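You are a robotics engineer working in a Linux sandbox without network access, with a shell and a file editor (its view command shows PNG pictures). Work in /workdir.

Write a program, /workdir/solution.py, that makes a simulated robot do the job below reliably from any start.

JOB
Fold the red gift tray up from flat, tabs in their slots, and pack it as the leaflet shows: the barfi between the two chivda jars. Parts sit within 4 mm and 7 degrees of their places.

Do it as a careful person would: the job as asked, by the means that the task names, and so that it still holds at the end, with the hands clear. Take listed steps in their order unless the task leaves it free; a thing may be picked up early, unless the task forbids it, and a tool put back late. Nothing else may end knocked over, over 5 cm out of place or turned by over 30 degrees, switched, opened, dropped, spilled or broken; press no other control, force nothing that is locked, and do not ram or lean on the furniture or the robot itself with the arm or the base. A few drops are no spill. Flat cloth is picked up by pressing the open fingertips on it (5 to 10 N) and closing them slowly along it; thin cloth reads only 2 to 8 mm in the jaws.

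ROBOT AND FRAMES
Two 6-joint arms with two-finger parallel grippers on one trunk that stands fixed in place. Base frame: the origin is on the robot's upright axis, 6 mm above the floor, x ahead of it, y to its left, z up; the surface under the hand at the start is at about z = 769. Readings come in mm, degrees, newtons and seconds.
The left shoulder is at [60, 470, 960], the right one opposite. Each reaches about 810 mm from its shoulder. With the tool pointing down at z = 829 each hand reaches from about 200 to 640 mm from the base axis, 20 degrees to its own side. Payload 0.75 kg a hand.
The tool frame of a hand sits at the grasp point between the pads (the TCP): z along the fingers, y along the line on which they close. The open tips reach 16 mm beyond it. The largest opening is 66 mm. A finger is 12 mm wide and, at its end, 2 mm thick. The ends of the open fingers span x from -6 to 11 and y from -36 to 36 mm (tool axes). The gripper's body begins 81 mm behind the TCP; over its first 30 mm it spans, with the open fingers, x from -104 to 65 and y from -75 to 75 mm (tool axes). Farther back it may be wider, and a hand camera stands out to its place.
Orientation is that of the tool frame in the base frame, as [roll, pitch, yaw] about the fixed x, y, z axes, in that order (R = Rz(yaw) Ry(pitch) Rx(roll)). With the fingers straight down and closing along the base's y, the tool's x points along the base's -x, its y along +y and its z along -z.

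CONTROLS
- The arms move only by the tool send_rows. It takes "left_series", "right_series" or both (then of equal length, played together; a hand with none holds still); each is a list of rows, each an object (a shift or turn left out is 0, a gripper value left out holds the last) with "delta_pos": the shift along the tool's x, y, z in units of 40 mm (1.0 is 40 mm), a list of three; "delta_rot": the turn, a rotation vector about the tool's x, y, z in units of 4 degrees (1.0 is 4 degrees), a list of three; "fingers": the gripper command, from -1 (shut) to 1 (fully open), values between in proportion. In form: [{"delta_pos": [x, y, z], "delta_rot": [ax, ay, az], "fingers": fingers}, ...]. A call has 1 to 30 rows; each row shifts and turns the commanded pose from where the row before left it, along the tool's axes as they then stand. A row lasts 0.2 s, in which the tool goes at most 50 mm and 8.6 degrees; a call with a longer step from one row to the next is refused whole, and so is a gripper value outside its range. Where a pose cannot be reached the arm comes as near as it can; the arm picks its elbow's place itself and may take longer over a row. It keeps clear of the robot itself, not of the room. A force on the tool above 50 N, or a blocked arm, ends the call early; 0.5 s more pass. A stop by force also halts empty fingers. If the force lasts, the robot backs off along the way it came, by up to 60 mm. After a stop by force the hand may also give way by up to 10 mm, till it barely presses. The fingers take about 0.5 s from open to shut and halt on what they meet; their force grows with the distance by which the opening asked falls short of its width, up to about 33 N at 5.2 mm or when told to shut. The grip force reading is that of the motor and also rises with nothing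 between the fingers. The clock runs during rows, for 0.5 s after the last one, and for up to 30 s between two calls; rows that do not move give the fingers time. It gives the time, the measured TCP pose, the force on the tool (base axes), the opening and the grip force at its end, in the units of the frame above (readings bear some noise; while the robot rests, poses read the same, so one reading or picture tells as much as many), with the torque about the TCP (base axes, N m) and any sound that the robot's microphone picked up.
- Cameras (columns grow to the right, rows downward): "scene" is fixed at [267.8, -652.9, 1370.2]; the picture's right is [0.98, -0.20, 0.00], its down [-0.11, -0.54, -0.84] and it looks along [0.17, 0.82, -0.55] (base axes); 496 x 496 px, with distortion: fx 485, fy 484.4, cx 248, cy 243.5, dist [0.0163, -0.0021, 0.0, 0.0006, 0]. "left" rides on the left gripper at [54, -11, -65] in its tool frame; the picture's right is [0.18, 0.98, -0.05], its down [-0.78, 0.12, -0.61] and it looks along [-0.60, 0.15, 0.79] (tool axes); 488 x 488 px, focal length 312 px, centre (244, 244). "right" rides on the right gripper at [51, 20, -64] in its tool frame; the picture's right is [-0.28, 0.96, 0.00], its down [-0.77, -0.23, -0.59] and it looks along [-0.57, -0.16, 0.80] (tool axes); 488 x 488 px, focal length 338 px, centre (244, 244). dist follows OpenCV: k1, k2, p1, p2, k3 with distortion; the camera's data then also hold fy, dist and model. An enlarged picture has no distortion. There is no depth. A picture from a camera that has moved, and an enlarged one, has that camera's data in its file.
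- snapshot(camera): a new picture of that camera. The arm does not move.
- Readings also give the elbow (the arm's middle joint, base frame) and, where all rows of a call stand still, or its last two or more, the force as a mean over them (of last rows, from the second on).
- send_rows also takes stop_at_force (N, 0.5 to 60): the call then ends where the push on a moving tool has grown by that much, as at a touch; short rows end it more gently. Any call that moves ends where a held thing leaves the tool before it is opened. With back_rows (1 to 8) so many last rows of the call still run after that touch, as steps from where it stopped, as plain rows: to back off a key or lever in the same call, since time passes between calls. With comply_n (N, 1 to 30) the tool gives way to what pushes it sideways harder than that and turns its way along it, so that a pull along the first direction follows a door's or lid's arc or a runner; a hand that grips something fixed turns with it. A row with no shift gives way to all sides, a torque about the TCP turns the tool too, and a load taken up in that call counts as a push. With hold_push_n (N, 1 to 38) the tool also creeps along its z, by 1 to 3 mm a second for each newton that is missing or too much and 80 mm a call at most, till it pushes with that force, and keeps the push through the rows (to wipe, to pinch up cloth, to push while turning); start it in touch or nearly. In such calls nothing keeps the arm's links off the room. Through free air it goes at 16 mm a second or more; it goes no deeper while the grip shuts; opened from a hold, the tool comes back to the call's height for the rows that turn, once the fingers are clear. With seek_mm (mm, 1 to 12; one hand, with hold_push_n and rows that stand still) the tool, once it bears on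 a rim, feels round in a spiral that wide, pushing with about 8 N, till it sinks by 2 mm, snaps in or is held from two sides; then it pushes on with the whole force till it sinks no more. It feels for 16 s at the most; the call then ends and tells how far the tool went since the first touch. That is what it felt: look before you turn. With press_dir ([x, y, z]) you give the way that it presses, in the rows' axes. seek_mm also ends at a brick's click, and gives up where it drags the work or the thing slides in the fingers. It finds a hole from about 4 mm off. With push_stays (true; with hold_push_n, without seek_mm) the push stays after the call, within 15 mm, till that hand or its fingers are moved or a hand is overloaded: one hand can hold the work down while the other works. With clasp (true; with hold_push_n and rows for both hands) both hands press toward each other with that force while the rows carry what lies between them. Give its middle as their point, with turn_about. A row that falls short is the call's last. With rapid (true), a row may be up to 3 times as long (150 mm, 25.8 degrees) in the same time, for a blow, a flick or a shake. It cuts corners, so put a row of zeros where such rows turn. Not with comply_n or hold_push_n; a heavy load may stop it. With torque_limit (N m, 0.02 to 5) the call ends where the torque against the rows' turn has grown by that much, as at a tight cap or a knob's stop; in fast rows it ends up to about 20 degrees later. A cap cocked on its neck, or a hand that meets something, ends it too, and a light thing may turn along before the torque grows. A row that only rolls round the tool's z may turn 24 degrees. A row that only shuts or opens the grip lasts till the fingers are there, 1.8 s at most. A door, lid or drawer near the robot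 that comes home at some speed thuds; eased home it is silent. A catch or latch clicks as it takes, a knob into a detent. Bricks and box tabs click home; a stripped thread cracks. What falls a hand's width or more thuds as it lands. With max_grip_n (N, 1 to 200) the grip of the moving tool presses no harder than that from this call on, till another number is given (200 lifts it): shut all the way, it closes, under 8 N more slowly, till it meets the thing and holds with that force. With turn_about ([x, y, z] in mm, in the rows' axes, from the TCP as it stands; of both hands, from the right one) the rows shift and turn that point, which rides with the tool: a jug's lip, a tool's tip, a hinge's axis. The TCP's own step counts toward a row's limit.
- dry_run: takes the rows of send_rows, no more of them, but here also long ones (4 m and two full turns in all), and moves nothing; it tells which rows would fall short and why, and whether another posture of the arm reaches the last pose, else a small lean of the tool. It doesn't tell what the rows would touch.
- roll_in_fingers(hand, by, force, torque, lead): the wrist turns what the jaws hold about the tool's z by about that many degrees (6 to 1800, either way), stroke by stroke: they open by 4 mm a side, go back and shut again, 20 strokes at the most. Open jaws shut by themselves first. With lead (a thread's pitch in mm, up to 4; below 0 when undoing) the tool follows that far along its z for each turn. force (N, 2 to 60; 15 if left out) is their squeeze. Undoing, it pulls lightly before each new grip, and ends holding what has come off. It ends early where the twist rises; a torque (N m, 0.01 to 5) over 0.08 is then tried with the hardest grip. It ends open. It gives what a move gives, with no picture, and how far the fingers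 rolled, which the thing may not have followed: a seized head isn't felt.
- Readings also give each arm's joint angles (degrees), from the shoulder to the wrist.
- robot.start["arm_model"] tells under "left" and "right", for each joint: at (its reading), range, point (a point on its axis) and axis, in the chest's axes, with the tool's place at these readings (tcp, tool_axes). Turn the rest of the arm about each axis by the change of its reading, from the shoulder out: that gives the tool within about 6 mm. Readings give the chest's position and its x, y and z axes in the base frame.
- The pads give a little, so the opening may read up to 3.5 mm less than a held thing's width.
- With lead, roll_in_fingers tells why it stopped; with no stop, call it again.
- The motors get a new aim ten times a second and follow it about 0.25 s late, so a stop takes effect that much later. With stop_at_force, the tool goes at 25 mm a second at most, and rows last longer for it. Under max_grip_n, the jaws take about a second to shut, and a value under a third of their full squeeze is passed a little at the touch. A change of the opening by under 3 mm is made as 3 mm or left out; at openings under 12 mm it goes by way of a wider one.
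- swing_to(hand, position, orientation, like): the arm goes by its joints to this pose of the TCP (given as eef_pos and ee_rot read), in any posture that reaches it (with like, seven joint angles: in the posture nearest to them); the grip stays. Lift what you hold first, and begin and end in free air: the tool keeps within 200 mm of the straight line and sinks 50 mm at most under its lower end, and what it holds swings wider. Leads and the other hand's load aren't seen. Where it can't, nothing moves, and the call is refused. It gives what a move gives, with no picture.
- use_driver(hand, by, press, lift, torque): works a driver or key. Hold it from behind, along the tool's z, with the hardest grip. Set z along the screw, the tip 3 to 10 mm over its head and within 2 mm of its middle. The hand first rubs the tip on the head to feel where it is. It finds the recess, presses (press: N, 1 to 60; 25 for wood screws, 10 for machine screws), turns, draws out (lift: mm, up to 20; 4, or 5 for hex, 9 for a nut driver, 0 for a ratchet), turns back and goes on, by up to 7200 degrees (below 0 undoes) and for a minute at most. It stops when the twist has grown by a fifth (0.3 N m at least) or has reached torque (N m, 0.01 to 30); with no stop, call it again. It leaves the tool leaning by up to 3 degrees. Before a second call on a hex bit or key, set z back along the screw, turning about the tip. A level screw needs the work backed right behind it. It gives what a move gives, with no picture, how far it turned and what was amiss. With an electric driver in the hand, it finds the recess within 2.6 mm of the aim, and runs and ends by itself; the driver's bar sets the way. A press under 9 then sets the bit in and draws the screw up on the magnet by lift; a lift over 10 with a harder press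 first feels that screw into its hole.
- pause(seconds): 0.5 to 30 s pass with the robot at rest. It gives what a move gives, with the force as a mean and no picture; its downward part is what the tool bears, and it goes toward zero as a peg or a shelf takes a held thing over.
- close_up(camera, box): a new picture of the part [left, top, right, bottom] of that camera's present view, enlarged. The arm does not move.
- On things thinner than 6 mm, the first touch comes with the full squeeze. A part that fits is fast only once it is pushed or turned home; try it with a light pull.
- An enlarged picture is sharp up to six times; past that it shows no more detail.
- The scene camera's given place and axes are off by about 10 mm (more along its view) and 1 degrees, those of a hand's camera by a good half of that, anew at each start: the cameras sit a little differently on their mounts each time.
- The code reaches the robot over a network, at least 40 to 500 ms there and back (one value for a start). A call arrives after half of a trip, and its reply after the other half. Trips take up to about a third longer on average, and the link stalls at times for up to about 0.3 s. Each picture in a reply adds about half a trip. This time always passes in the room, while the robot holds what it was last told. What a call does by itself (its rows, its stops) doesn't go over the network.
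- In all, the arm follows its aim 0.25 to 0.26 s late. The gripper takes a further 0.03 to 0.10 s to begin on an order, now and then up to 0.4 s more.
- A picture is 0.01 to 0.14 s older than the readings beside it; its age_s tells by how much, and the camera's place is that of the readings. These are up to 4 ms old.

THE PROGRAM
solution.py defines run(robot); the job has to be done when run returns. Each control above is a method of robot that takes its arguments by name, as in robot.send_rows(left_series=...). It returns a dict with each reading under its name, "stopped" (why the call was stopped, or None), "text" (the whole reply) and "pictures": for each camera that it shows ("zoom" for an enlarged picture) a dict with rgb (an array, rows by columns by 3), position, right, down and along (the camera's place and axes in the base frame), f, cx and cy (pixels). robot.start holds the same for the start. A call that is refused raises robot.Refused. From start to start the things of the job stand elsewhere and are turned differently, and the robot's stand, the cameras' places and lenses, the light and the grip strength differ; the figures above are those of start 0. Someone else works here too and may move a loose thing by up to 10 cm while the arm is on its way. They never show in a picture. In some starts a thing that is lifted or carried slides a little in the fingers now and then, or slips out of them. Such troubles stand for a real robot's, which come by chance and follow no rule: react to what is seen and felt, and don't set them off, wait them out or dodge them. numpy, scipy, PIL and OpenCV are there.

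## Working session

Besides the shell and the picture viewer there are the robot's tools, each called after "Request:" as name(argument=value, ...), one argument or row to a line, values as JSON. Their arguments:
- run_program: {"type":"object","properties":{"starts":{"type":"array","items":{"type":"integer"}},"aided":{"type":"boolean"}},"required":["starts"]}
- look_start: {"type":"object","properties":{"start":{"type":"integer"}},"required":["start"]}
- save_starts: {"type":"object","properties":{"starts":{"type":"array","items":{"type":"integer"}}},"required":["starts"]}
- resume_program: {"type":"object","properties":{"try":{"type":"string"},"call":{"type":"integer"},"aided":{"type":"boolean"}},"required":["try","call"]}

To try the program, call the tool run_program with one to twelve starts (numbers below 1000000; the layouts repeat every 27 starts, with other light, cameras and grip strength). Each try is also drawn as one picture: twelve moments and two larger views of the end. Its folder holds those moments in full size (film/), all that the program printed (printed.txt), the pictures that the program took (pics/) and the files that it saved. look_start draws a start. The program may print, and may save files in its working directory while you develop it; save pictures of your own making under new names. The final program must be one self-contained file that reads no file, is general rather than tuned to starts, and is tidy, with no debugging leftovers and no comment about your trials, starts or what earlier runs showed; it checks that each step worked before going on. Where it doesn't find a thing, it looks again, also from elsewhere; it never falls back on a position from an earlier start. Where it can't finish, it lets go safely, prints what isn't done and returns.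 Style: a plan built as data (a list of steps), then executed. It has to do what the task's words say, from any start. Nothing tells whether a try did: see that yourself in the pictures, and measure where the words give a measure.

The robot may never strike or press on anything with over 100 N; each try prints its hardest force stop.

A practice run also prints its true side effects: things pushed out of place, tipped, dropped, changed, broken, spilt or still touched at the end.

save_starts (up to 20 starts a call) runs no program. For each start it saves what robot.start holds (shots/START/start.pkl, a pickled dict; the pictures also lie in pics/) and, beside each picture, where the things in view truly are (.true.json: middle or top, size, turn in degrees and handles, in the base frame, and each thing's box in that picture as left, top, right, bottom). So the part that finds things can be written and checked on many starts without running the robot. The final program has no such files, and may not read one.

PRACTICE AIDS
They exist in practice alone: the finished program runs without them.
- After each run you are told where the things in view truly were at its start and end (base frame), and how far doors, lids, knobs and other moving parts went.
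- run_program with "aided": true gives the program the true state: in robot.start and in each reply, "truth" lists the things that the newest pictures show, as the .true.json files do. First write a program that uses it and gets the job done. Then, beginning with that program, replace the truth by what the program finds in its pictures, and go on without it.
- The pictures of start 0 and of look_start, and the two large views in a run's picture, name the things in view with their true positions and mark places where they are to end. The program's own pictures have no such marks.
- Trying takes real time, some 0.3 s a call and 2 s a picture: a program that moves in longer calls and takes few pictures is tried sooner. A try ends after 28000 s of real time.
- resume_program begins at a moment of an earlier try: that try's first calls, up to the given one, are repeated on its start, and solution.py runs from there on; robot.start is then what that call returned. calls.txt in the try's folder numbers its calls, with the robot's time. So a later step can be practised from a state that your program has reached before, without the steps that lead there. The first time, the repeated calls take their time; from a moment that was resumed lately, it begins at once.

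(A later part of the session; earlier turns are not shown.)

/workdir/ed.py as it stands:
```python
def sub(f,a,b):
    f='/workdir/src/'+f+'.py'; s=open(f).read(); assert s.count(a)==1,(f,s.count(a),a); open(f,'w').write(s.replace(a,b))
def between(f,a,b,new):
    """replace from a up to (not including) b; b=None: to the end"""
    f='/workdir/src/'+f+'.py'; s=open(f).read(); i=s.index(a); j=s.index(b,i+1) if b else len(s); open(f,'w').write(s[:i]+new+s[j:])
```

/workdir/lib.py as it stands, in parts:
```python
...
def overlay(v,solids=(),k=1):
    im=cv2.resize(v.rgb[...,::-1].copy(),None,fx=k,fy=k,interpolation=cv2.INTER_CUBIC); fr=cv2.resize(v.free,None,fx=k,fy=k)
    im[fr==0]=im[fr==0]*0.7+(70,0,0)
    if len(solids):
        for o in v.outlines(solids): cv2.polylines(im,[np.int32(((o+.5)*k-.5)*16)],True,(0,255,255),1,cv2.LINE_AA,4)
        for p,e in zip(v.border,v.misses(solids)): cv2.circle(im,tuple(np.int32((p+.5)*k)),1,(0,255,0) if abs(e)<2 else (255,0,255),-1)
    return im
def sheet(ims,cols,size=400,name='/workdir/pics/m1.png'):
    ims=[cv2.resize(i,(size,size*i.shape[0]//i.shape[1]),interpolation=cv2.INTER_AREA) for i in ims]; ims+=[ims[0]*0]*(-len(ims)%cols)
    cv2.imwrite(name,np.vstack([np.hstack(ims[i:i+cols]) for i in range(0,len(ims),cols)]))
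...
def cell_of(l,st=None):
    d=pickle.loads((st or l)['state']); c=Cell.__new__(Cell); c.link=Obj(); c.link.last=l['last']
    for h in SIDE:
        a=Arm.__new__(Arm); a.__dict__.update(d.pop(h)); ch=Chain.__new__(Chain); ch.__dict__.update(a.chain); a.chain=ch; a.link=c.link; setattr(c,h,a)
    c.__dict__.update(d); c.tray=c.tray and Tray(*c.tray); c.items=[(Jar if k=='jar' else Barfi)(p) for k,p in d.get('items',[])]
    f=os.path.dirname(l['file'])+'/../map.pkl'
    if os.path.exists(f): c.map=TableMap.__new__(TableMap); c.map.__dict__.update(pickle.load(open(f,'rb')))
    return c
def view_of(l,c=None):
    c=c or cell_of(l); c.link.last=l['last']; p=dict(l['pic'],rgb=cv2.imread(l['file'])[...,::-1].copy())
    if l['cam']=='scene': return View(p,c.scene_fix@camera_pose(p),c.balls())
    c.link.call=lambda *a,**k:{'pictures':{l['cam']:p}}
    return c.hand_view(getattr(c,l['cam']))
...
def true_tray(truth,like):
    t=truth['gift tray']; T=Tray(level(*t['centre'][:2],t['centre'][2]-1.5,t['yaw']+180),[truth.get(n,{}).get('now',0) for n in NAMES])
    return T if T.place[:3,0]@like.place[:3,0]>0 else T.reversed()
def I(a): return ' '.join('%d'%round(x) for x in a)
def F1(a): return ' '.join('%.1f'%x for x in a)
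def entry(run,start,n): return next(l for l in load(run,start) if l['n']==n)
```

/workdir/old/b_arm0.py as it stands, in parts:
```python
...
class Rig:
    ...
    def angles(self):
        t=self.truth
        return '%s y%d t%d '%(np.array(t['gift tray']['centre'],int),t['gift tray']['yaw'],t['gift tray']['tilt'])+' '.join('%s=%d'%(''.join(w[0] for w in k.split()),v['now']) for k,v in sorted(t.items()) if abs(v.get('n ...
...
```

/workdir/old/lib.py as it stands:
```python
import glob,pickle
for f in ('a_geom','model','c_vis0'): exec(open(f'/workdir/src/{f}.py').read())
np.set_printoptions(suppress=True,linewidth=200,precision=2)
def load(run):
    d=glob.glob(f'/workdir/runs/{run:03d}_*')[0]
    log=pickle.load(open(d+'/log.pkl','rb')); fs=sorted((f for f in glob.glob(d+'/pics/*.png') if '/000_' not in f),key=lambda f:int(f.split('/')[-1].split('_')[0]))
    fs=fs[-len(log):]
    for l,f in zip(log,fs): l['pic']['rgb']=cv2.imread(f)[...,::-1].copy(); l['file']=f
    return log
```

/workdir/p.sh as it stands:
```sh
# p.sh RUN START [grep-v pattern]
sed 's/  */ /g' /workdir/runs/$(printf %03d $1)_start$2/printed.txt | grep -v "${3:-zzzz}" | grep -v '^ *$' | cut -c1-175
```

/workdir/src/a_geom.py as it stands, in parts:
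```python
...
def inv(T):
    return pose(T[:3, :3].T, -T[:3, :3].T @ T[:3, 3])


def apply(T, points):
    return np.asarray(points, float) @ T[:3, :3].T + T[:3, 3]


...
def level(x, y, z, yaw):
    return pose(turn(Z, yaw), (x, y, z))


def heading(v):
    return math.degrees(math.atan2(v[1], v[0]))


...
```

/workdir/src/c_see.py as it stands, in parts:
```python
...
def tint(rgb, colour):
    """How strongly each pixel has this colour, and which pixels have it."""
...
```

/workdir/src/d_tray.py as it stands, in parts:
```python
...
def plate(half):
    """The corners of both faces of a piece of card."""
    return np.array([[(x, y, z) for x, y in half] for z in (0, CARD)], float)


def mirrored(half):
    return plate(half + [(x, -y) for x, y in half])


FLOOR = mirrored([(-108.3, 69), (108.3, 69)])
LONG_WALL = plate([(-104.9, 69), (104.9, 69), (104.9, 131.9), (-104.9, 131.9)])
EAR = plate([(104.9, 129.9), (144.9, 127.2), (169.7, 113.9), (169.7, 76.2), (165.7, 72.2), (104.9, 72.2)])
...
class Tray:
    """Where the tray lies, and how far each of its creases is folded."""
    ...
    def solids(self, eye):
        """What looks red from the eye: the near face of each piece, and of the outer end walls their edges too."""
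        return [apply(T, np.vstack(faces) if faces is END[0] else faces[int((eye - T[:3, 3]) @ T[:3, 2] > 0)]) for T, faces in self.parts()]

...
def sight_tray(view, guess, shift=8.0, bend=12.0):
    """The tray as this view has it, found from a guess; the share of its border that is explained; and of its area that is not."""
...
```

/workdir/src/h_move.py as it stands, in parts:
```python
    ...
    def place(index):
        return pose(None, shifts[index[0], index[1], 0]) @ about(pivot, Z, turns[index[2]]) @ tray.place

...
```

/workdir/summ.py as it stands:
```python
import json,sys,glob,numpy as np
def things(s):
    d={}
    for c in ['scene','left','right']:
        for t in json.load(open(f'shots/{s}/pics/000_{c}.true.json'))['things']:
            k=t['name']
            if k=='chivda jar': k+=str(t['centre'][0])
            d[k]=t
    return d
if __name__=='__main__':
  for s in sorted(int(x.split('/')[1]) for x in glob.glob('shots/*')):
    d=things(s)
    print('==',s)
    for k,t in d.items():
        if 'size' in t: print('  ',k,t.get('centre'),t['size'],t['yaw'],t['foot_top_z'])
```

```bash
cd /workdir && cat src/dev.py exp/e6.py exp/e7.py lib.py t12.py
```

```text
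# ---- development harness
import pickle
np.set_printoptions(suppress=True,linewidth=200,precision=2)
LOG=[]; TRUTH={}; CELL=[]
def _note(r):
    if 'truth' in r and any(t['name']=='chivda jar' for t in r['truth']): TRUTH['jars']={'all':[t for t in r['truth'] if t['name']=='chivda jar']}
    for t in r.get('truth',[]): TRUTH[t['name'].replace('gift tray ','')]=t
_call=Link.call
def _logged(s,control,**kw):
    r=_call(s,control,**kw); _note(r); s.n=getattr(s,'n',0)+1
    if r.get('stopped'): print('  STOPPED',r['stopped'])
    if r.get('heard'): print('  HEARD',r['heard'])
    if control in('snapshot','close_up'):
        p=list(r['pictures'].values())[0]
        LOG.append(dict(n=s.n,cam=kw['camera'],pic={k:v for k,v in p.items() if k!='rgb'},last={k:v for k,v in s.last.items() if k not in('pictures','text','truth')},truth=dict(TRUTH),state=state(CELL[0]) if CELL else None))
    return r
Link.call=_logged
def state(c):
    d={k:v for k,v in c.__dict__.items() if k not in('link','left','right','scene_picture','tray','map','last_view')}
    d['items']=[(i.name,i.place) for i in c.items]
    d['tray']=c.tray and (c.tray.place,c.tray.angles)
    for a in (c.left,c.right): d[a.hand]={k:v for k,v in a.__dict__.items() if k not in('link','chain')}; d[a.hand]['chain']=dict(a.chain.__dict__)
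    return pickle.dumps(d)
def finish():
    pickle.dump(LOG,open('log.pkl','wb')); pickle.dump(CELL[0].scene_picture,open('scene.pkl','wb')); pickle.dump({k:v for k,v in CELL[0].map.__dict__.items() if k!='grid'},open('map.pkl','wb')); print(' '*2500)

NAMES=['front wall','back wall','left front ear','left back ear','right front ear','right back ear']+[a+b for a in('left ','right ') for b in('outer wall','wall top','inner wall')]
def true_tray(truth,like):
    t=truth['gift tray']; T=Tray(level(*t['centre'][:2],t['centre'][2]-1.5,t['yaw']+180),[truth.get(n,{}).get('now',0) for n in NAMES])
    return T if T.place[:3,0]@like.place[:3,0]>0 else T.reversed()
def I(a): return ' '.join('%d'%round(x) for x in a)
def F1(a): return ' '.join('%.1f'%x for x in a)
def tell(c,tag=''):
    s='#%d t%.0f %s at %s | %s | ex %s'%(c.link.n,c.link.last['time_s'],tag,I([*c.tray.place[:2,3],heading(c.tray.place[:3,0])]),I(c.tray.angles),I(100*np.ravel(getattr(c,'explained',0))))
    if 'gift tray' in TRUTH:
        T=true_tray(TRUTH,c.tray)
        if not hasattr(c,'W'): c.W=c.tray.place@inv(T.place)
        D=inv(c.W@T.place)@c.tray.place; s+=' || err %s | %s'%(F1([*D[:3,3],heading(D[:3,0])]),I(T.angles))
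    print(s)
def show(c,a,tag=''):
    W=inv(c.tray.place)
    print('   #%d'%c.link.n,a.hand[0],tag,'tips',F1(apply(W,a.tip(-1))),'/',F1(apply(W,a.tip(1))),'err',F1(W[:3,:3]@(a.now()-a.aim)[:3,3]),'F',I(W[:3,:3]@a.reading('force')),'w',a.opening(),a.reading('finger_force'))
_look=look
def look(c,a,*o,**k):
    try: _look(c,a,*o,**k)
    finally: tell(c,('glance ' if k else 'look ')+a.hand[0])
_go=Arm.go; VERB=[1]
def _shown(a,*p,**k):
    try: return _go(a,*p,**k)
    finally:
        import sys
        f=sys._getframe(1)
        if VERB[0]: show(CELL[0],a,f.f_code.co_name)
Arm.go=_shown
RESUME=None
def begin(robot):
    if not RESUME:
        c=Cell(robot); CELL.append(c); return c
    import base64,zlib
    st,last,truth,n,sp,m=pickle.loads(zlib.decompress(base64.b85decode(RESUME))); TRUTH.update(truth)
    d=pickle.loads(st); c=Cell.__new__(Cell); c.link=Link(robot); c.link.last=last; c.link.n=n
    for h in SIDE:
        a=Arm.__new__(Arm); a.parked=None; a.__dict__.update(d.pop(h)); ch=Chain.__new__(Chain); ch.__dict__.update(a.chain); a.chain=ch; a.link=c.link; setattr(c,h,a)
    c.__dict__.update(d); c.tray=Tray(*c.tray); c.items=[(Jar if k=='jar' else Barfi)(p) for k,p in d.get('items',[])]; c.scene_picture=sp; c.map=TableMap(); c.map.edges,c.map.looks=m['edges'],m['looks']; c.map.finish(m['blank']); CELL.append(c); return c
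def run(robot):
    c=begin(robot)
    try: trial(c)
    except Exception as e:
        import traceback; print("FAIL",repr(e),[(f.name,f.lineno) for f in traceback.extract_tb(e.__traceback__)][1:])
    finish()
def start_up(c):
    if RESUME: return
    find_blank(c)
    for a in (c.left,c.right):
        calibrate(c,a); print(a.hand,F1(a.errors),c.residual)
    c.map.finish(c.tray.place); tell(c,'cal')

PEEK=[1]
def peek(c):
    if PEEK[0]: c.scene_view(apply(c.tray.place,[(200,80,0),(200,-80,130),(0,80,130),(0,-80,0)]))
    if PEEK[0] and TRUTH: T=true_tray(TRUTH,c.tray); print('   #%d peek'%c.link.n,I(T.angles),F1((inv(c.tray.place)@c.W@T.place)[:3,3]))

_notice=notice
def notice(c,v):
    DEBUG.clear(); seen=_notice(c,v); out=[]
    for it in seen:
        P=inv(c.tray.place)@it.place; ins=c.tray.holds(it.place[:3,3])
        s=it.name[0]+(' in '+F1(P[:2,3]) if ins else ' '+I([*it.place[:2,3],P[2,3]]))+(' y%.1f'%(heading((P if ins else it.place)[:3,0])%180) if it.name=='barfi' else '')
        tr=TRUTH.get('jars',{}).get('all',[]) if it.name=='jar' else [TRUTH[k] for k in('barfi pack',) if k in TRUTH]
        if tr and 'gift tray' in TRUTH:
            T=true_tray(TRUTH,c.tray); e=min((P[:2,3]-apply(inv(T.place),t['centre'])[:2] for t in tr),key=np.linalg.norm); s+=' (e %s)'%F1(e)
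        out.append(s)
    print('#%d t%.0f seen'%(c.link.n,c.link.last['time_s']),' | '.join(out),'||',' '.join('%d%s'%(100*d[0],'-jb'[int(d[1])]) for d in DEBUG))
    return seen
def walls(c):
    for side,goal in ((-1,52),(1,76),(-1,76)):
        for k in range(7):
            if c.tray.angles[WALLS[side]]>goal: break
            if not suits_walls(c,c.tray,0.975): print('DRAG'); drag(c,suits_walls); continue
            pinch_up(c,WALLS[side],*wall_pinch(c.tray,side))
def end(c):
    VERB[0]=0
    for k in range(6):
        if not suits_end(c,c.tray,0.975): print('SLIDE'); slide(c,suits_end)
        elif c.tray.angles[7:9].sum()<11: VERB[0]=0; pinch_up(c,8,61,INNER_CREASE,min(40,50-c.tray.angles[8])); VERB[0]=0
        else: break
    hold_down(c)
    for side in (1,-1): fold_ear(c,side)
    roll_end(c); let_up(c); survey(c)
def trial(c):
    PEEK[0]=0
    start_up(c); VERB[0]=0
    walls(c); end(c)
    c.tray=c.tray.reversed(); end(c)
def trial(c):
    VERB[0]=1; PEEK[0]=0
    c.tray=c.tray.bent(CLOSED).reversed().bent(CLOSED).reversed(); inspect(c)
    if not suits_packing(c,c.tray,0.975): print('SLIDE'); slide(c,suits_packing)
    for home in HOMES:
        for k in range(6):
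            if is_home(c,home): break
            pack(c,home)
import glob,pickle,time,os,sys
for f in sorted(glob.glob('/workdir/src/[a-z]_*.py')): exec(compile(open(f).read(),f,'exec'))
np.set_printoptions(suppress=True,linewidth=200,precision=2)
from summ import things
class Fake:
    def __init__(s,n): s.start=pickle.load(open(f'/workdir/shots/{n}/start.pkl','rb'))
def overlay(v,solids=(),k=1):
    im=cv2.resize(v.rgb[...,::-1].copy(),None,fx=k,fy=k,interpolation=cv2.INTER_CUBIC); fr=cv2.resize(v.free,None,fx=k,fy=k)
    im[fr==0]=im[fr==0]*0.7+(70,0,0)
    if len(solids):
        for o in v.outlines(solids): cv2.polylines(im,[np.int32(((o+.5)*k-.5)*16)],True,(0,255,255),1,cv2.LINE_AA,4)
        for p,e in zip(v.border,v.misses(solids)): cv2.circle(im,tuple(np.int32((p+.5)*k)),1,(0,255,0) if abs(e)<2 else (255,0,255),-1)
    return im
def sheet(ims,cols,size=400,name='/workdir/pics/m1.png'):
    ims=[cv2.resize(i,(size,size*i.shape[0]//i.shape[1]),interpolation=cv2.INTER_AREA) for i in ims]; ims+=[ims[0]*0]*(-len(ims)%cols)
    cv2.imwrite(name,np.vstack([np.hstack(ims[i:i+cols]) for i in range(0,len(ims),cols)]))
class Obj: pass
def load(run,start=None):
    d=glob.glob(f'/workdir/runs/{run:03d}_start{"*" if start is None else start}')[0]
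    log=pickle.load(open(d+'/log.pkl','rb')); fs=sorted((f for f in glob.glob(d+'/pics/*.png') if '/000_' not in f),key=lambda f:int(f.split('/')[-1].split('_')[0]))
    for l,f in zip(log,fs[-len(log):]): l['file']=f
    return log
def cell_of(l,st=None):
    d=pickle.loads((st or l)['state']); c=Cell.__new__(Cell); c.link=Obj(); c.link.last=l['last']
    for h in SIDE:
        a=Arm.__new__(Arm); a.__dict__.update(d.pop(h)); ch=Chain.__new__(Chain); ch.__dict__.update(a.chain); a.chain=ch; a.link=c.link; setattr(c,h,a)
    c.__dict__.update(d); c.tray=c.tray and Tray(*c.tray); c.items=[(Jar if k=='jar' else Barfi)(p) for k,p in d.get('items',[])]
    f=os.path.dirname(l['file'])+'/../map.pkl'
    if os.path.exists(f): c.map=TableMap.__new__(TableMap); c.map.__dict__.update(pickle.load(open(f,'rb')))
    return c
def view_of(l,c=None):
    c=c or cell_of(l); c.link.last=l['last']; p=dict(l['pic'],rgb=cv2.imread(l['file'])[...,::-1].copy())
    if l['cam']=='scene': return View(p,c.scene_fix@camera_pose(p),c.balls())
    c.link.call=lambda *a,**k:{'pictures':{l['cam']:p}}
    return c.hand_view(getattr(c,l['cam']))
NAMES=['front wall','back wall','left front ear','left back ear','right front ear','right back ear']+[a+b for a in('left ','right ') for b in('outer wall','wall top','inner wall')]
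def true_tray(truth,like):
    t=truth['gift tray']; T=Tray(level(*t['centre'][:2],t['centre'][2]-1.5,t['yaw']+180),[truth.get(n,{}).get('now',0) for n in NAMES])
    return T if T.place[:3,0]@like.place[:3,0]>0 else T.reversed()
def I(a): return ' '.join('%d'%round(x) for x in a)
def F1(a): return ' '.join('%.1f'%x for x in a)
def entry(run,start,n): return next(l for l in load(run,start) if l['n']==n)
from lib import *
ims=[]
for s in (7,8,12,22,25,19):
    log=load(66,s)
    for l in log[-5:]:
        c=cell_of(l); v=view_of(l,c); tr=l['truth']['jars']['all']+[l['truth']['barfi pack']]
        DEBUG.clear(); t0=time.time(); items=notice(c,v); out=[]
        for it in items:
            t=min((t for t in tr if it.name in t['name']),key=lambda t:np.linalg.norm(apply(c.W,t['centre'])-it.place[:3,3]))
            e=it.place[:3,3]+it.height/2*Z-apply(c.W,t['centre'])
            out.append(it.name[0]+' '+F1(e)+(' yaw %.1f'%((heading(it.place[:3,0])-t['yaw']-heading(c.W[:3,0])+90)%180-90) if it.name=='barfi' else ''))
        print(s,l['cam'][0],'%.1fs'%(time.time()-t0),' | '.join(out),'||',' '.join('%.2f/%.2f'%d[:2] for d in DEBUG))
```

```bash
cd /workdir && cat > t15.py <<'E'
from lib import *
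l=entry(74,5,423); c=cell_of(l); v=view_of(l,c)
y=tint(v.rgb,'yellow')[1]
smooth = cv2.GaussianBlur(np.float32(v.rgb), (0, 0), 1.0)
dy, dx = np.gradient(np.log(smooth + 25), axis=(0, 1))
edges = ((dx + 1j * dy) ** 2).sum(2) / ((dx ** 2 + dy ** 2).sum(2) + 0.04 ** 2)
sheet([v.rgb[...,::-1].copy(),np.uint8(np.dstack([y*255]*3)),np.uint8(np.dstack([np.abs(edges)*255]*3))],3,488)
E
python3 t15.py
```

```text
(no output)
```

View /workdir/pics/m1.png

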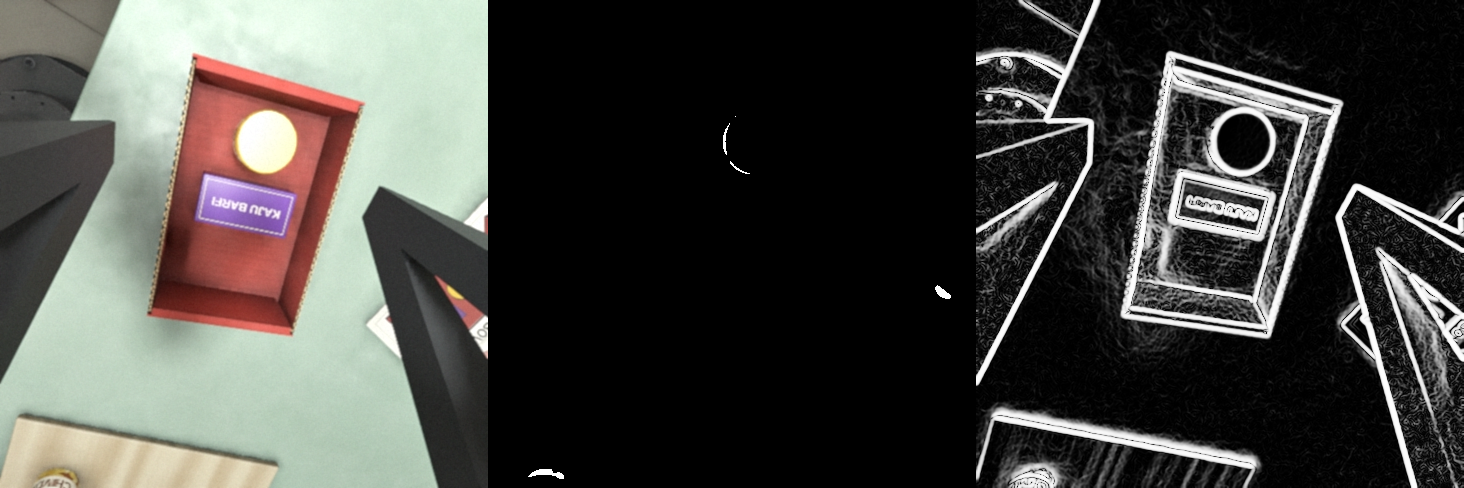

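```bash
cd /workdir && sh p.sh 74 5 | head -120; cat runs/074_start5/calls.txt | tail -5; ls runs | tail -30
```

```text
#308 t652 look l at 411 180 102 | 89 91 90 90 90 90 90 90 90 90 90 90 | ex 98 2 || err -0.2 -1.5 0.0 0.0 | 89 89 90 90 90 90 90 94 86 90 94 86
#308 t652 seen || 13b
SLIDE
 glance 0.91 0.01 0.6 0.1
 #311 l slide tips 1.3 45.7 75.2 / 0.9 109.5 75.5 err 0.9 1.0 -0.6 F 0 -2 3 w 63.8 0.1
 #312 l slide tips -0.7 66.8 38.1 / -0.7 68.8 38.1 err -0.9 -0.8 0.1 F 4 2 2 w 2.0 23.3
 #313 l slide tips -3.4 53.8 39.7 / -3.4 55.8 39.7 err -0.6 0.9 -1.3 F 7 5 2 w 2.0 23.4
 #314 l slide tips -0.4 49.7 36.4 / -0.5 89.7 36.7 err -0.5 0.6 -1.4 F 6 5 2 w 40.0 0.1
 #315 l rise tips -1.1 48.5 127.4 / -1.0 88.5 127.7 err -1.0 -0.7 -0.4 F 0 0 -4 w 40.0 0.0
 #316 l grip tips -1.8 33.9 129.1 / -1.4 99.9 129.1 err -1.5 -2.1 1.1 F -3 -2 -3 w 66.0 0.0
#318 t674 glance l at 427 181 102 | 89 92 90 90 90 90 90 90 90 90 90 90 | ex 98 3 || err -0.5 -1.5 0.0 0.0 | 90 89 90 90 90 90 90 94 86 90 94 86
#321 t678 seen b 538 -169 10 y5.1 (e 1.7 3.4) | j 369 -225 10 (e 1.8 2.9) | j 463 -218 10 (e 1.1 3.1) || 77b 80j 80j
 #322 r grip tips -571.3 262.9 265.0 / -505.6 269.3 264.9 err -0.4 -1.4 0.6 F -2 6 -4 w 66.0 0.0
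#324 t683 seen b 538 -171 10 y5.3 (e 0.1 4.1) || 97b
 #325 r carry tips -401.0 -32.3 72.4 / -335.4 -40.1 72.5 err -1.1 -0.9 0.9 F -5 17 2 w 66.0 0.1
#326 t685 seen b 538 -171 10 y5.5 (e -0.0 4.2) || 97b
 #327 r carry tips -398.9 -31.7 56.1 / -339.3 -38.8 56.0 err -1.9 0.1 -0.4 F 1 -2 4 w 60.0 0.0
 #328 r carry tips -398.3 -32.5 25.5 / -338.8 -39.6 25.4 err -1.3 -0.8 -1.0 F 1 -1 4 w 60.0 0.0
 #329 r grip tips -391.0 -30.7 22.0 / -346.5 -35.9 21.8 err -1.5 1.8 -4.6 F 0 0 3 w 44.8 3.8
 #330 r carry tips -391.0 -31.9 91.5 / -346.5 -37.1 91.4 err -1.7 -0.9 -2.0 F 0 -1 -7 w 44.8 3.9
 #331 r carry tips -196.9 154.0 91.6 / -167.6 187.9 91.8 err -1.0 1.5 -1.7 F 5 -3 -5 w 44.8 4.3
 #332 r carry tips -197.0 153.3 17.8 / -168.0 187.5 17.8 err -1.3 1.0 -2.6 F 2 -1 2 w 44.8 3.2
 #333 r carry tips -198.5 154.9 12.9 / -169.5 189.1 13.0 err -2.7 2.5 -3.5 F -4 3 2 w 44.8 3.5
 #334 r carry tips -196.8 153.1 11.3 / -167.9 187.3 11.4 err -1.0 0.7 1.4 F -9 8 8 w 44.8 4.0
 #335 r grip tips -202.3 147.9 7.1 / -164.2 192.7 6.9 err -1.8 0.8 -2.9 F -9 8 2 w 58.8 0.1
 #336 r carry tips -195.8 143.1 60.1 / -157.7 187.9 60.1 err 4.3 -3.8 5.2 F 0 -1 -6 w 58.8 0.1
 #337 r rise tips -196.6 143.6 108.6 / -158.6 188.5 108.6 err 3.6 -3.3 3.7 F 0 0 -5 w 58.8 0.0
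#340 t713 seen b 299 -32 0 y61.7 (e 1.3 2.6) | j 368 -221 10 (e 5.7 3.3) || 63b 63j
 #341 l carry tips -159.5 193.7 61.1 / -202.3 143.4 61.2 err 1.2 -0.7 0.1 F 16 3 2 w 66.0 0.1
#342 t716 seen b 300 -31 0 y61.9 (e 2.3 1.6) || 69b
 #343 l carry tips -161.3 190.9 45.1 / -198.6 146.4 45.1 err 1.0 0.3 -0.9 F 5 2 2 w 58.0 0.0
 #344 l carry tips -161.5 190.6 14.9 / -198.8 146.2 14.6 err 0.7 0.0 -1.2 F 4 0 3 w 58.0 0.1
 #345 l grip tips -166.3 185.5 14.5 / -195.1 151.2 14.4 err 0.2 0.1 -1.5 F -1 0 4 w 44.8 4.7
 #346 l carry tips -166.1 186.1 93.4 / -194.9 151.8 93.2 err 0.3 0.7 -3.2 F -1 0 -6 w 44.8 4.3
 #347 l carry tips 24.6 -0.1 94.1 / -20.2 -0.3 93.7 err 2.1 -0.2 -2.6 F -10 -7 -4 w 44.8 4.0
 #348 l carry tips 25.6 -0.0 24.9 / -19.2 0.1 24.7 err 3.1 0.2 -1.7 F -2 -1 1 w 44.8 4.1
 #349 l carry tips 27.2 1.1 20.1 / -17.6 1.2 19.4 err 4.6 1.2 -2.7 F 7 6 3 w 44.8 4.5
 #350 l carry tips 23.6 -1.8 19.5 / -21.2 -1.6 19.1 err 1.1 -1.6 3.3 F 10 7 10 w 44.8 4.3
 #351 l grip tips 31.0 -1.9 15.2 / -27.8 -1.7 14.5 err 1.4 -1.7 -1.1 F 5 4 3 w 58.8 0.1
 #352 l carry tips 26.3 -5.1 63.1 / -32.5 -4.9 63.0 err -3.1 -4.8 2.1 F 1 -1 -4 w 58.8 0.1
 #353 l rise tips 26.9 -4.2 113.0 / -31.9 -3.9 112.9 err -2.5 -3.9 2.0 F 0 -1 -5 w 58.8 0.0
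#355 t741 look l at 430 179 102 | 88 92 90 90 90 90 90 90 90 90 90 90 | ex 97 3 || err -0.9 -2.3 0.0 0.0 | 90 89 90 90 90 90 90 94 86 90 94 86
#355 t741 seen b in 3.9 3.2 y89.7 (e 0.8 2.8) || 78b
#357 t745 seen b in 3.8 4.0 y89.3 (e 0.6 3.6) || 96b
 #358 l carry tips -25.7 5.2 64.6 / 33.1 4.5 64.5 err -0.0 0.8 0.5 F 6 7 2 w 58.8 0.0
#359 t747 seen b in 4.0 2.6 y89.7 (e 0.8 2.2) || 99b 42-
 #360 l carry tips -26.0 3.5 49.4 / 32.8 3.2 49.2 err -0.4 0.8 0.3 F -2 0 3 w 58.8 0.0
 #361 l carry tips -25.1 3.6 19.5 / 33.7 3.4 19.3 err 0.5 1.0 0.4 F -2 -1 3 w 58.8 0.1
 #362 l grip tips -15.8 5.0 16.7 / 29.0 5.0 16.9 err 2.6 2.3 -2.2 F 6 7 2 w 44.8 6.4
 #363 l carry tips -15.2 5.1 38.0 / 29.6 5.3 38.2 err 3.2 0.2 -2.2 F -6 -6 -7 w 44.8 7.1
 #364 l carry tips -21.8 3.4 38.3 / 23.0 3.5 38.3 err 0.6 1.1 -2.0 F 8 5 1 w 44.8 6.3
 #365 l carry tips -21.9 3.0 25.1 / 22.9 3.2 25.0 err 0.5 0.8 -0.7 F -1 -2 2 w 44.8 6.7
 #366 l carry tips -20.2 4.2 18.9 / 24.6 4.5 19.2 err 2.2 2.0 -2.8 F 4 1 1 w 44.8 6.7
 #367 l carry tips -20.4 4.1 16.5 / 24.4 4.4 16.9 err 1.9 1.8 1.4 F 9 5 7 w 44.8 6.9
 #368 l grip tips -27.3 3.9 12.9 / 31.5 4.3 13.6 err 1.9 1.6 -2.0 F 8 5 3 w 58.8 0.1
 #369 l carry tips -32.1 0.7 61.9 / 26.7 1.1 62.0 err -2.7 -1.4 1.6 F 1 -2 -4 w 58.8 0.1
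 #370 l rise tips -32.3 1.0 111.7 / 26.5 1.4 111.8 err -2.9 -1.1 1.5 F 1 0 -5 w 58.8 0.0
#372 t769 look l at 430 180 102 | 89 92 90 90 90 90 90 90 90 90 90 90 | ex 98 2 || err -0.9 -2.3 0.0 0.1 | 90 89 90 90 90 90 90 94 86 90 94 86
#372 t769 seen b in 0.6 2.7 y90.2 (e 0.6 2.7) || 76b
#374 t772 seen b in 0.9 4.1 y89.8 (e 0.9 4.1) || 96b
 #375 l carry tips -27.8 6.3 63.3 / 31.0 6.0 63.6 err 0.6 2.0 -0.6 F 7 6 1 w 58.8 0.1
#376 t774 seen b in 0.9 2.5 y90.2 (e 0.9 2.5) || 98b
 #377 l carry tips -28.7 3.3 49.9 / 30.1 3.3 49.7 err -0.2 0.8 0.8 F -2 -1 3 w 58.8 0.1
 #378 l carry tips -28.5 2.9 18.7 / 30.3 3.0 18.5 err 0.0 0.5 -0.4 F -1 -2 4 w 58.8 0.1
 #379 l grip tips -20.6 3.9 17.4 / 24.2 4.1 17.4 err 0.9 1.4 -1.6 F 4 5 3 w 44.8 6.8
 #380 l carry tips -19.2 4.6 38.9 / 25.4 5.0 39.0 err 2.2 0.8 -1.9 F -5 -4 -7 w 44.6 6.3
 #381 l carry tips -21.8 2.7 39.7 / 22.8 2.9 39.7 err 0.5 1.4 -1.2 F 6 6 1 w 44.6 6.7
 #382 l carry tips -21.6 2.6 25.1 / 23.0 2.6 25.2 err 0.6 1.1 -1.3 F -2 0 2 w 44.6 6.4
 #383 l carry tips -21.8 2.6 21.1 / 22.8 2.6 21.2 err 0.5 1.1 -1.3 F -1 0 2 w 44.6 6.4
 #384 l carry tips -21.3 2.7 17.2 / 23.5 2.7 17.4 err 1.0 1.2 1.4 F 5 4 7 w 44.8 6.9
 #385 l grip tips -29.0 2.3 15.2 / 29.8 2.2 15.2 err 0.4 0.8 -0.7 F 1 2 3 w 58.8 0.0
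 #386 l carry tips -31.2 0.7 62.5 / 27.6 0.4 62.2 err -1.7 -0.8 1.4 F 0 0 -4 w 58.8 0.1
 #387 l rise tips -31.0 0.7 112.5 / 27.8 0.2 112.3 err -1.5 -0.9 1.5 F 0 0 -5 w 58.8 0.0
#389 t797 look l at 430 180 102 | 89 92 90 90 90 90 90 90 90 90 90 90 | ex 97 2 || err -0.6 -2.0 0.0 0.1 | 90 89 90 90 90 90 90 94 86 90 94 86
#389 t797 seen b in 0.7 1.8 y89.9 (e -0.1 2.9) || 79b
#392 t802 seen j 461 -217 10 (e 1.9 5.5) || 75j
 #393 r carry tips -424.4 42.6 86.7 / -368.3 60.3 86.9 err -1.3 -0.7 0.3 F -3 10 2 w 58.8 0.0
#394 t804 seen j 461 -218 10 (e 1.4 5.8) || 78j
 #395 r carry tips -428.1 43.1 70.8 / -365.6 62.8 70.8 err -1.3 0.6 -0.7 F 1 -2 3 w 65.6 0.0
 #396 r carry tips -427.7 42.1 40.5 / -365.2 61.8 40.5 err -0.9 -0.4 -1.0 F 1 -2 3 w 65.6 0.1
 #397 r grip tips -420.4 44.4 40.3 / -372.8 59.3 40.1 err -1.0 -0.5 -1.3 F -1 -1 3 w 49.8 11.8
 #398 r carry tips -420.3 44.0 112.3 / -372.8 58.8 112.2 err -1.0 -0.8 0.6 F -1 -1 -6 w 49.8 11.5
 #399 r carry tips -202.4 161.8 112.0 / -155.4 178.2 112.1 err -0.8 -0.8 0.3 F -10 8 -1 w 49.8 10.7
 #400 r carry tips -203.8 162.9 38.0 / -156.8 179.3 37.8 err -2.2 0.3 -0.8 F 1 -1 3 w 49.8 11.8
 #401 r carry tips -204.7 163.9 32.2 / -157.7 180.3 31.9 err -2.9 1.2 -2.7 F -5 4 3 w 49.8 11.8
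 #402 r carry tips -201.9 162.0 30.7 / -154.9 178.5 30.5 err -0.2 -0.6 2.4 F -10 6 9 w 49.8 11.6
 #403 r grip tips -210.4 161.2 25.3 / -148.1 182.9 24.7 err -1.0 1.1 -3.3 F -7 4 2 w 66.0 0.1
 #404 r carry tips -205.9 157.4 76.8 / -143.5 179.0 76.9 err 3.4 -2.6 3.7 F -1 0 -5 w 66.0 0.1
 #405 r rise tips -206.2 157.9 126.0 / -143.8 179.3 126.1 err 3.1 -2.2 2.8 F -1 0 -5 w 66.0 0.0
#408 t832 seen j 367 -222 10 (e 5.2 5.8) | j 300 -31 0 (e 1.6 3.5) || 75j 83j
 #409 l carry tips -179.8 198.5 76.4 / -177.0 139.8 76.7 err 1.1 -1.6 0.5 F 15 3 0 w 58.8 0.0
#410 t834 seen j 366 -220 10 (e 7.3 5.9) | j 301 -31 0 (e 1.4 3.3) || 74j 72j
 #411 l carry tips -180.7 202.0 61.1 / -177.7 136.1 61.5 err 0.5 -1.5 0.3 F -2 -1 3 w 66.0 0.1
 #412 l carry tips -180.7 203.6 31.0 / -177.8 137.7 31.2 err 0.5 0.1 0.1 F -2 -1 2 w 66.0 0.1
 #413 l grip tips -179.9 196.0 29.3 / -177.7 145.3 29.5 err 0.9 0.1 -1.6 F -3 -1 4 w 50.8 10.8
 #414 l carry tips -180.1 197.2 111.0 / -177.9 146.5 111.2 err -0.2 1.3 -0.3 F -1 -1 -5 w 50.8 11.4
 #415 l carry tips 61.9 25.0 111.0 / 61.8 -25.8 111.2 err -0.2 -0.3 -0.3 F -7 -7 -3 w 50.8 11.3
 #416 l carry tips 62.7 25.8 40.6 / 62.5 -25.0 40.6 err 0.6 0.5 -0.8 F -2 0 3 w 50.8 11.1
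 #417 l carry tips 63.3 26.0 36.6 / 63.1 -24.8 36.5 err 1.2 0.5 -0.8 F 1 3 3 w 50.8 11.4
 #418 l carry tips 62.7 25.4 34.4 / 62.5 -25.4 34.5 err 0.6 0.0 3.6 F 4 5 10 w 50.8 11.1
 #419 l grip tips 63.5 33.2 29.8 / 63.1 -32.6 29.7 err 1.2 0.3 -1.1 F 2 3 2 w 65.8 0.2
 #420 l carry tips 60.8 31.1 76.5 / 60.4 -34.7 76.5 err -1.4 -1.7 0.6 F -1 0 -5 w 65.8 0.0
 #421 l rise tips 60.8 31.8 126.4 / 60.3 -34.0 126.5 err -1.5 -1.1 0.6 F 0 1 -5 w 65.8 0.0
#423 t859 look l at 430 180 102 | 89 92 90 90 90 90 90 90 90 90 90 90 | ex 98 3 || err -0.6 -1.9 0.0 0.2 | 90 89 90 90 90 90 90 94 86 90 94 86
#423 t859 seen b in 0.6 1.7 y89.7 (e -0.2 2.9) || 77b 93-
#426 t864 seen j 368 -225 10 (e 2.4 5.4) || 82j
 #427 r carry tips -410.9 127.8 86.4 / -355.5 163.6 86.6 err -0.4 0.1 0.0 F -2 8 1 w 66.0 0.1
#428 t866 seen j 367 -225 10 (e 2.7 5.4) || 78j
 #429 r carry tips -411.4 128.3 70.2 / -356.0 164.2 70.2 err -1.2 0.7 -1.3 F 2 -1 4 w 66.0 0.0
 #430 r carry tips -411.4 128.3 40.4 / -356.0 164.2 40.6 err -1.2 0.6 -1.0 F -1 2 3 w 66.0 0.1
 #431 r grip tips -405.3 133.7 39.5 / -363.7 160.7 39.6 err -1.9 1.5 -2.0 F -2 4 3 w 49.6 11.8
 #432 r carry tips -405.8 133.8 55.4 / -364.2 160.8 55.3 err -1.1 -0.2 -0.1 F 4 -8 -5 w 49.6 11.4
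 #433 r carry tips -199.5 159.3 54.2 / -158.4 187.1 54.2 err 0.4 0.5 -1.3 F -8 8 1 w 49.6 11.6
 #434 r carry tips -199.9 160.0 36.8 / -158.9 187.9 36.7 err -0.0 1.2 -1.3 F 2 -1 3 w 49.6 11.7
 #435 r carry tips -200.1 160.2 32.8 / -159.1 188.1 32.7 err -0.2 1.4 -1.3 F 0 1 2 w 49.6 11.3
 #436 r carry tips -200.2 160.1 29.7 / -159.1 188.0 29.6 err -0.2 1.3 2.1 F -7 7 8 w 49.6 11.6
 #437 r grip tips -207.0 155.8 29.8 / -152.7 192.6 29.7 err -0.4 1.4 2.2 F -2 3 0 w 65.6 0.0
 #438 r carry tips -204.5 153.0 74.8 / -150.3 189.9 74.7 err 2.0 -1.2 2.3 F -1 0 -6 w 65.6 0.0
 #439 r rise tips -204.6 153.3 125.0 / -150.4 190.2 124.8 err 1.9 -1.0 2.4 F 0 0 -5 w 65.6 0.1
#442 t891 seen j 298 -32 0 (e 1.7 3.0) || 83j
449 906.0 s send_rows
450 908.6 s send_rows
451 910.0 s send_rows
452 911.4 s send_rows
453 913.6 s send_rows
056_start2
057_start0
057_start16
057_start5
057_start9
058_start9
059_start9
060_start9
061_start9
062_start9
063_start9
064_start9
065_start16
066_start12
066_start19
066_start22
066_start25
066_start7
066_start8
067_start0
067_start16
067_start5
067_start9
068_start5
069_start5
070_start5
071_start5
072_start5
073_start5
074_start5
```

```bash
cd /workdir && cat > t16.py <<'E'
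from lib import *
import lib
E_=[(74,5,n) for n in(308,318,355,389,423)]+[(56,2,317),(69,5,306)]
ims=[]
for r,s,n in E_:
    l=entry(r,s,n); c=cell_of(l); v=view_of(l,c); T=true_tray(l['truth'],c.tray)
    g=Tray(c.W@T.place,[89,89]+[90]*10); g.place=level(*g.place[:2,3],c.table,heading(g.place[:3,0]))
    out=[]
    for bend in (12,3,0):
        t,e,m=sight_tray(v,g,bend=bend); D=inv(c.W@T.place)@t.place
        out.append(F1([*D[:2,3],heading(D[:3,0]),*t.angles[:2]]))
    print(r,s,n,I(T.angles[:2]),I(apply(inv(g.place),v.camera[:3,3])),' | '.join(out))
    if n in(423,317): ims.append(overlay(v,t.solids(v.camera[:3,3]),3)[100:1150,300:1200])
sheet(ims,2,800)
E
python3 t16.py; python3 - <<'E'
import sys; sys.path.insert(0,'/workdir')
from ed import *
sub('d_tray','FLOOR = mirrored([(-108.3, 69), (108.3, 69)])','FLOOR = mirrored([(-108.3, 67.5), (108.3, 67.5)])')
sub('d_tray','plate([(-104.9, 69), (104.9, 69),','plate([(-104.9, 67.5), (104.9, 67.5),')
E
python3 t16.py
```

```text
74 5 308 89 89 51 58 353 -0.2 -1.5 0.0 88.8 90.7 | -0.2 -0.6 -0.0 89.4 89.6 | -0.2 -1.0 0.1 89.0 89.0
74 5 318 90 89 53 60 353 -0.5 -1.1 0.0 89.0 91.3 | -0.6 -0.1 -0.0 89.7 89.9 | -0.6 -1.0 0.1 89.0 89.0
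74 5 355 90 89 56 60 353 -1.0 -1.4 0.0 89.2 91.2 | -1.0 -0.6 -0.0 89.6 89.8 | -1.0 -1.6 0.1 89.0 89.0
74 5 389 90 89 54 58 354 -0.7 -1.4 0.1 89.1 91.3 | -0.7 -0.4 0.1 89.7 89.9 | -0.7 -1.5 0.2 89.0 89.0
74 5 423 90 89 53 59 353 -0.6 -1.1 0.2 89.2 91.3 | -0.7 -0.2 0.1 89.7 89.9 | -0.7 -1.3 0.2 89.0 89.0
56 2 317 90 89 80 17 354 -0.1 -1.4 -0.5 90.3 89.8 | -0.2 -1.9 -0.4 89.6 89.5 | -0.2 -2.7 -0.4 89.0 89.0
69 5 306 89 89 51 58 353 -0.3 -1.5 0.0 88.8 90.8 | -0.4 -0.5 0.0 89.4 89.6 | -0.4 -0.9 0.1 89.0 89.0
74 5 308 89 89 51 58 353 -0.2 -1.5 0.0 88.8 90.7 | -0.2 -0.6 -0.0 89.4 89.6 | -0.2 -1.0 0.1 89.0 89.0
74 5 318 90 89 53 60 353 -0.5 1.7 0.0 89.2 88.8 | -0.5 1.7 0.0 89.0 88.9 | -0.6 -1.0 0.1 89.0 89.0
74 5 355 90 89 56 60 353 -1.0 -0.8 -0.0 89.7 90.7 | -1.0 -0.5 -0.0 89.7 89.8 | -1.0 -1.6 0.1 89.0 89.0
74 5 389 90 89 54 58 354 -0.6 1.7 0.1 89.1 88.7 | -0.7 -0.4 0.1 89.7 89.9 | -0.7 -1.5 0.2 89.0 89.0
74 5 423 90 89 53 59 353 -0.6 1.8 0.1 89.2 88.8 | -0.7 -0.1 0.1 89.8 89.9 | -0.7 -1.3 0.2 89.0 89.0
56 2 317 90 89 80 17 354 -0.1 -1.4 -0.5 90.3 89.8 | -0.2 -1.9 -0.4 89.6 89.5 | -0.2 -2.7 -0.4 89.0 89.0
69 5 306 89 89 51 58 353 -0.3 -1.5 0.0 88.8 90.8 | -0.4 -0.5 0.0 89.4 89.6 | -0.4 -0.9 0.1 89.0 89.0
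```

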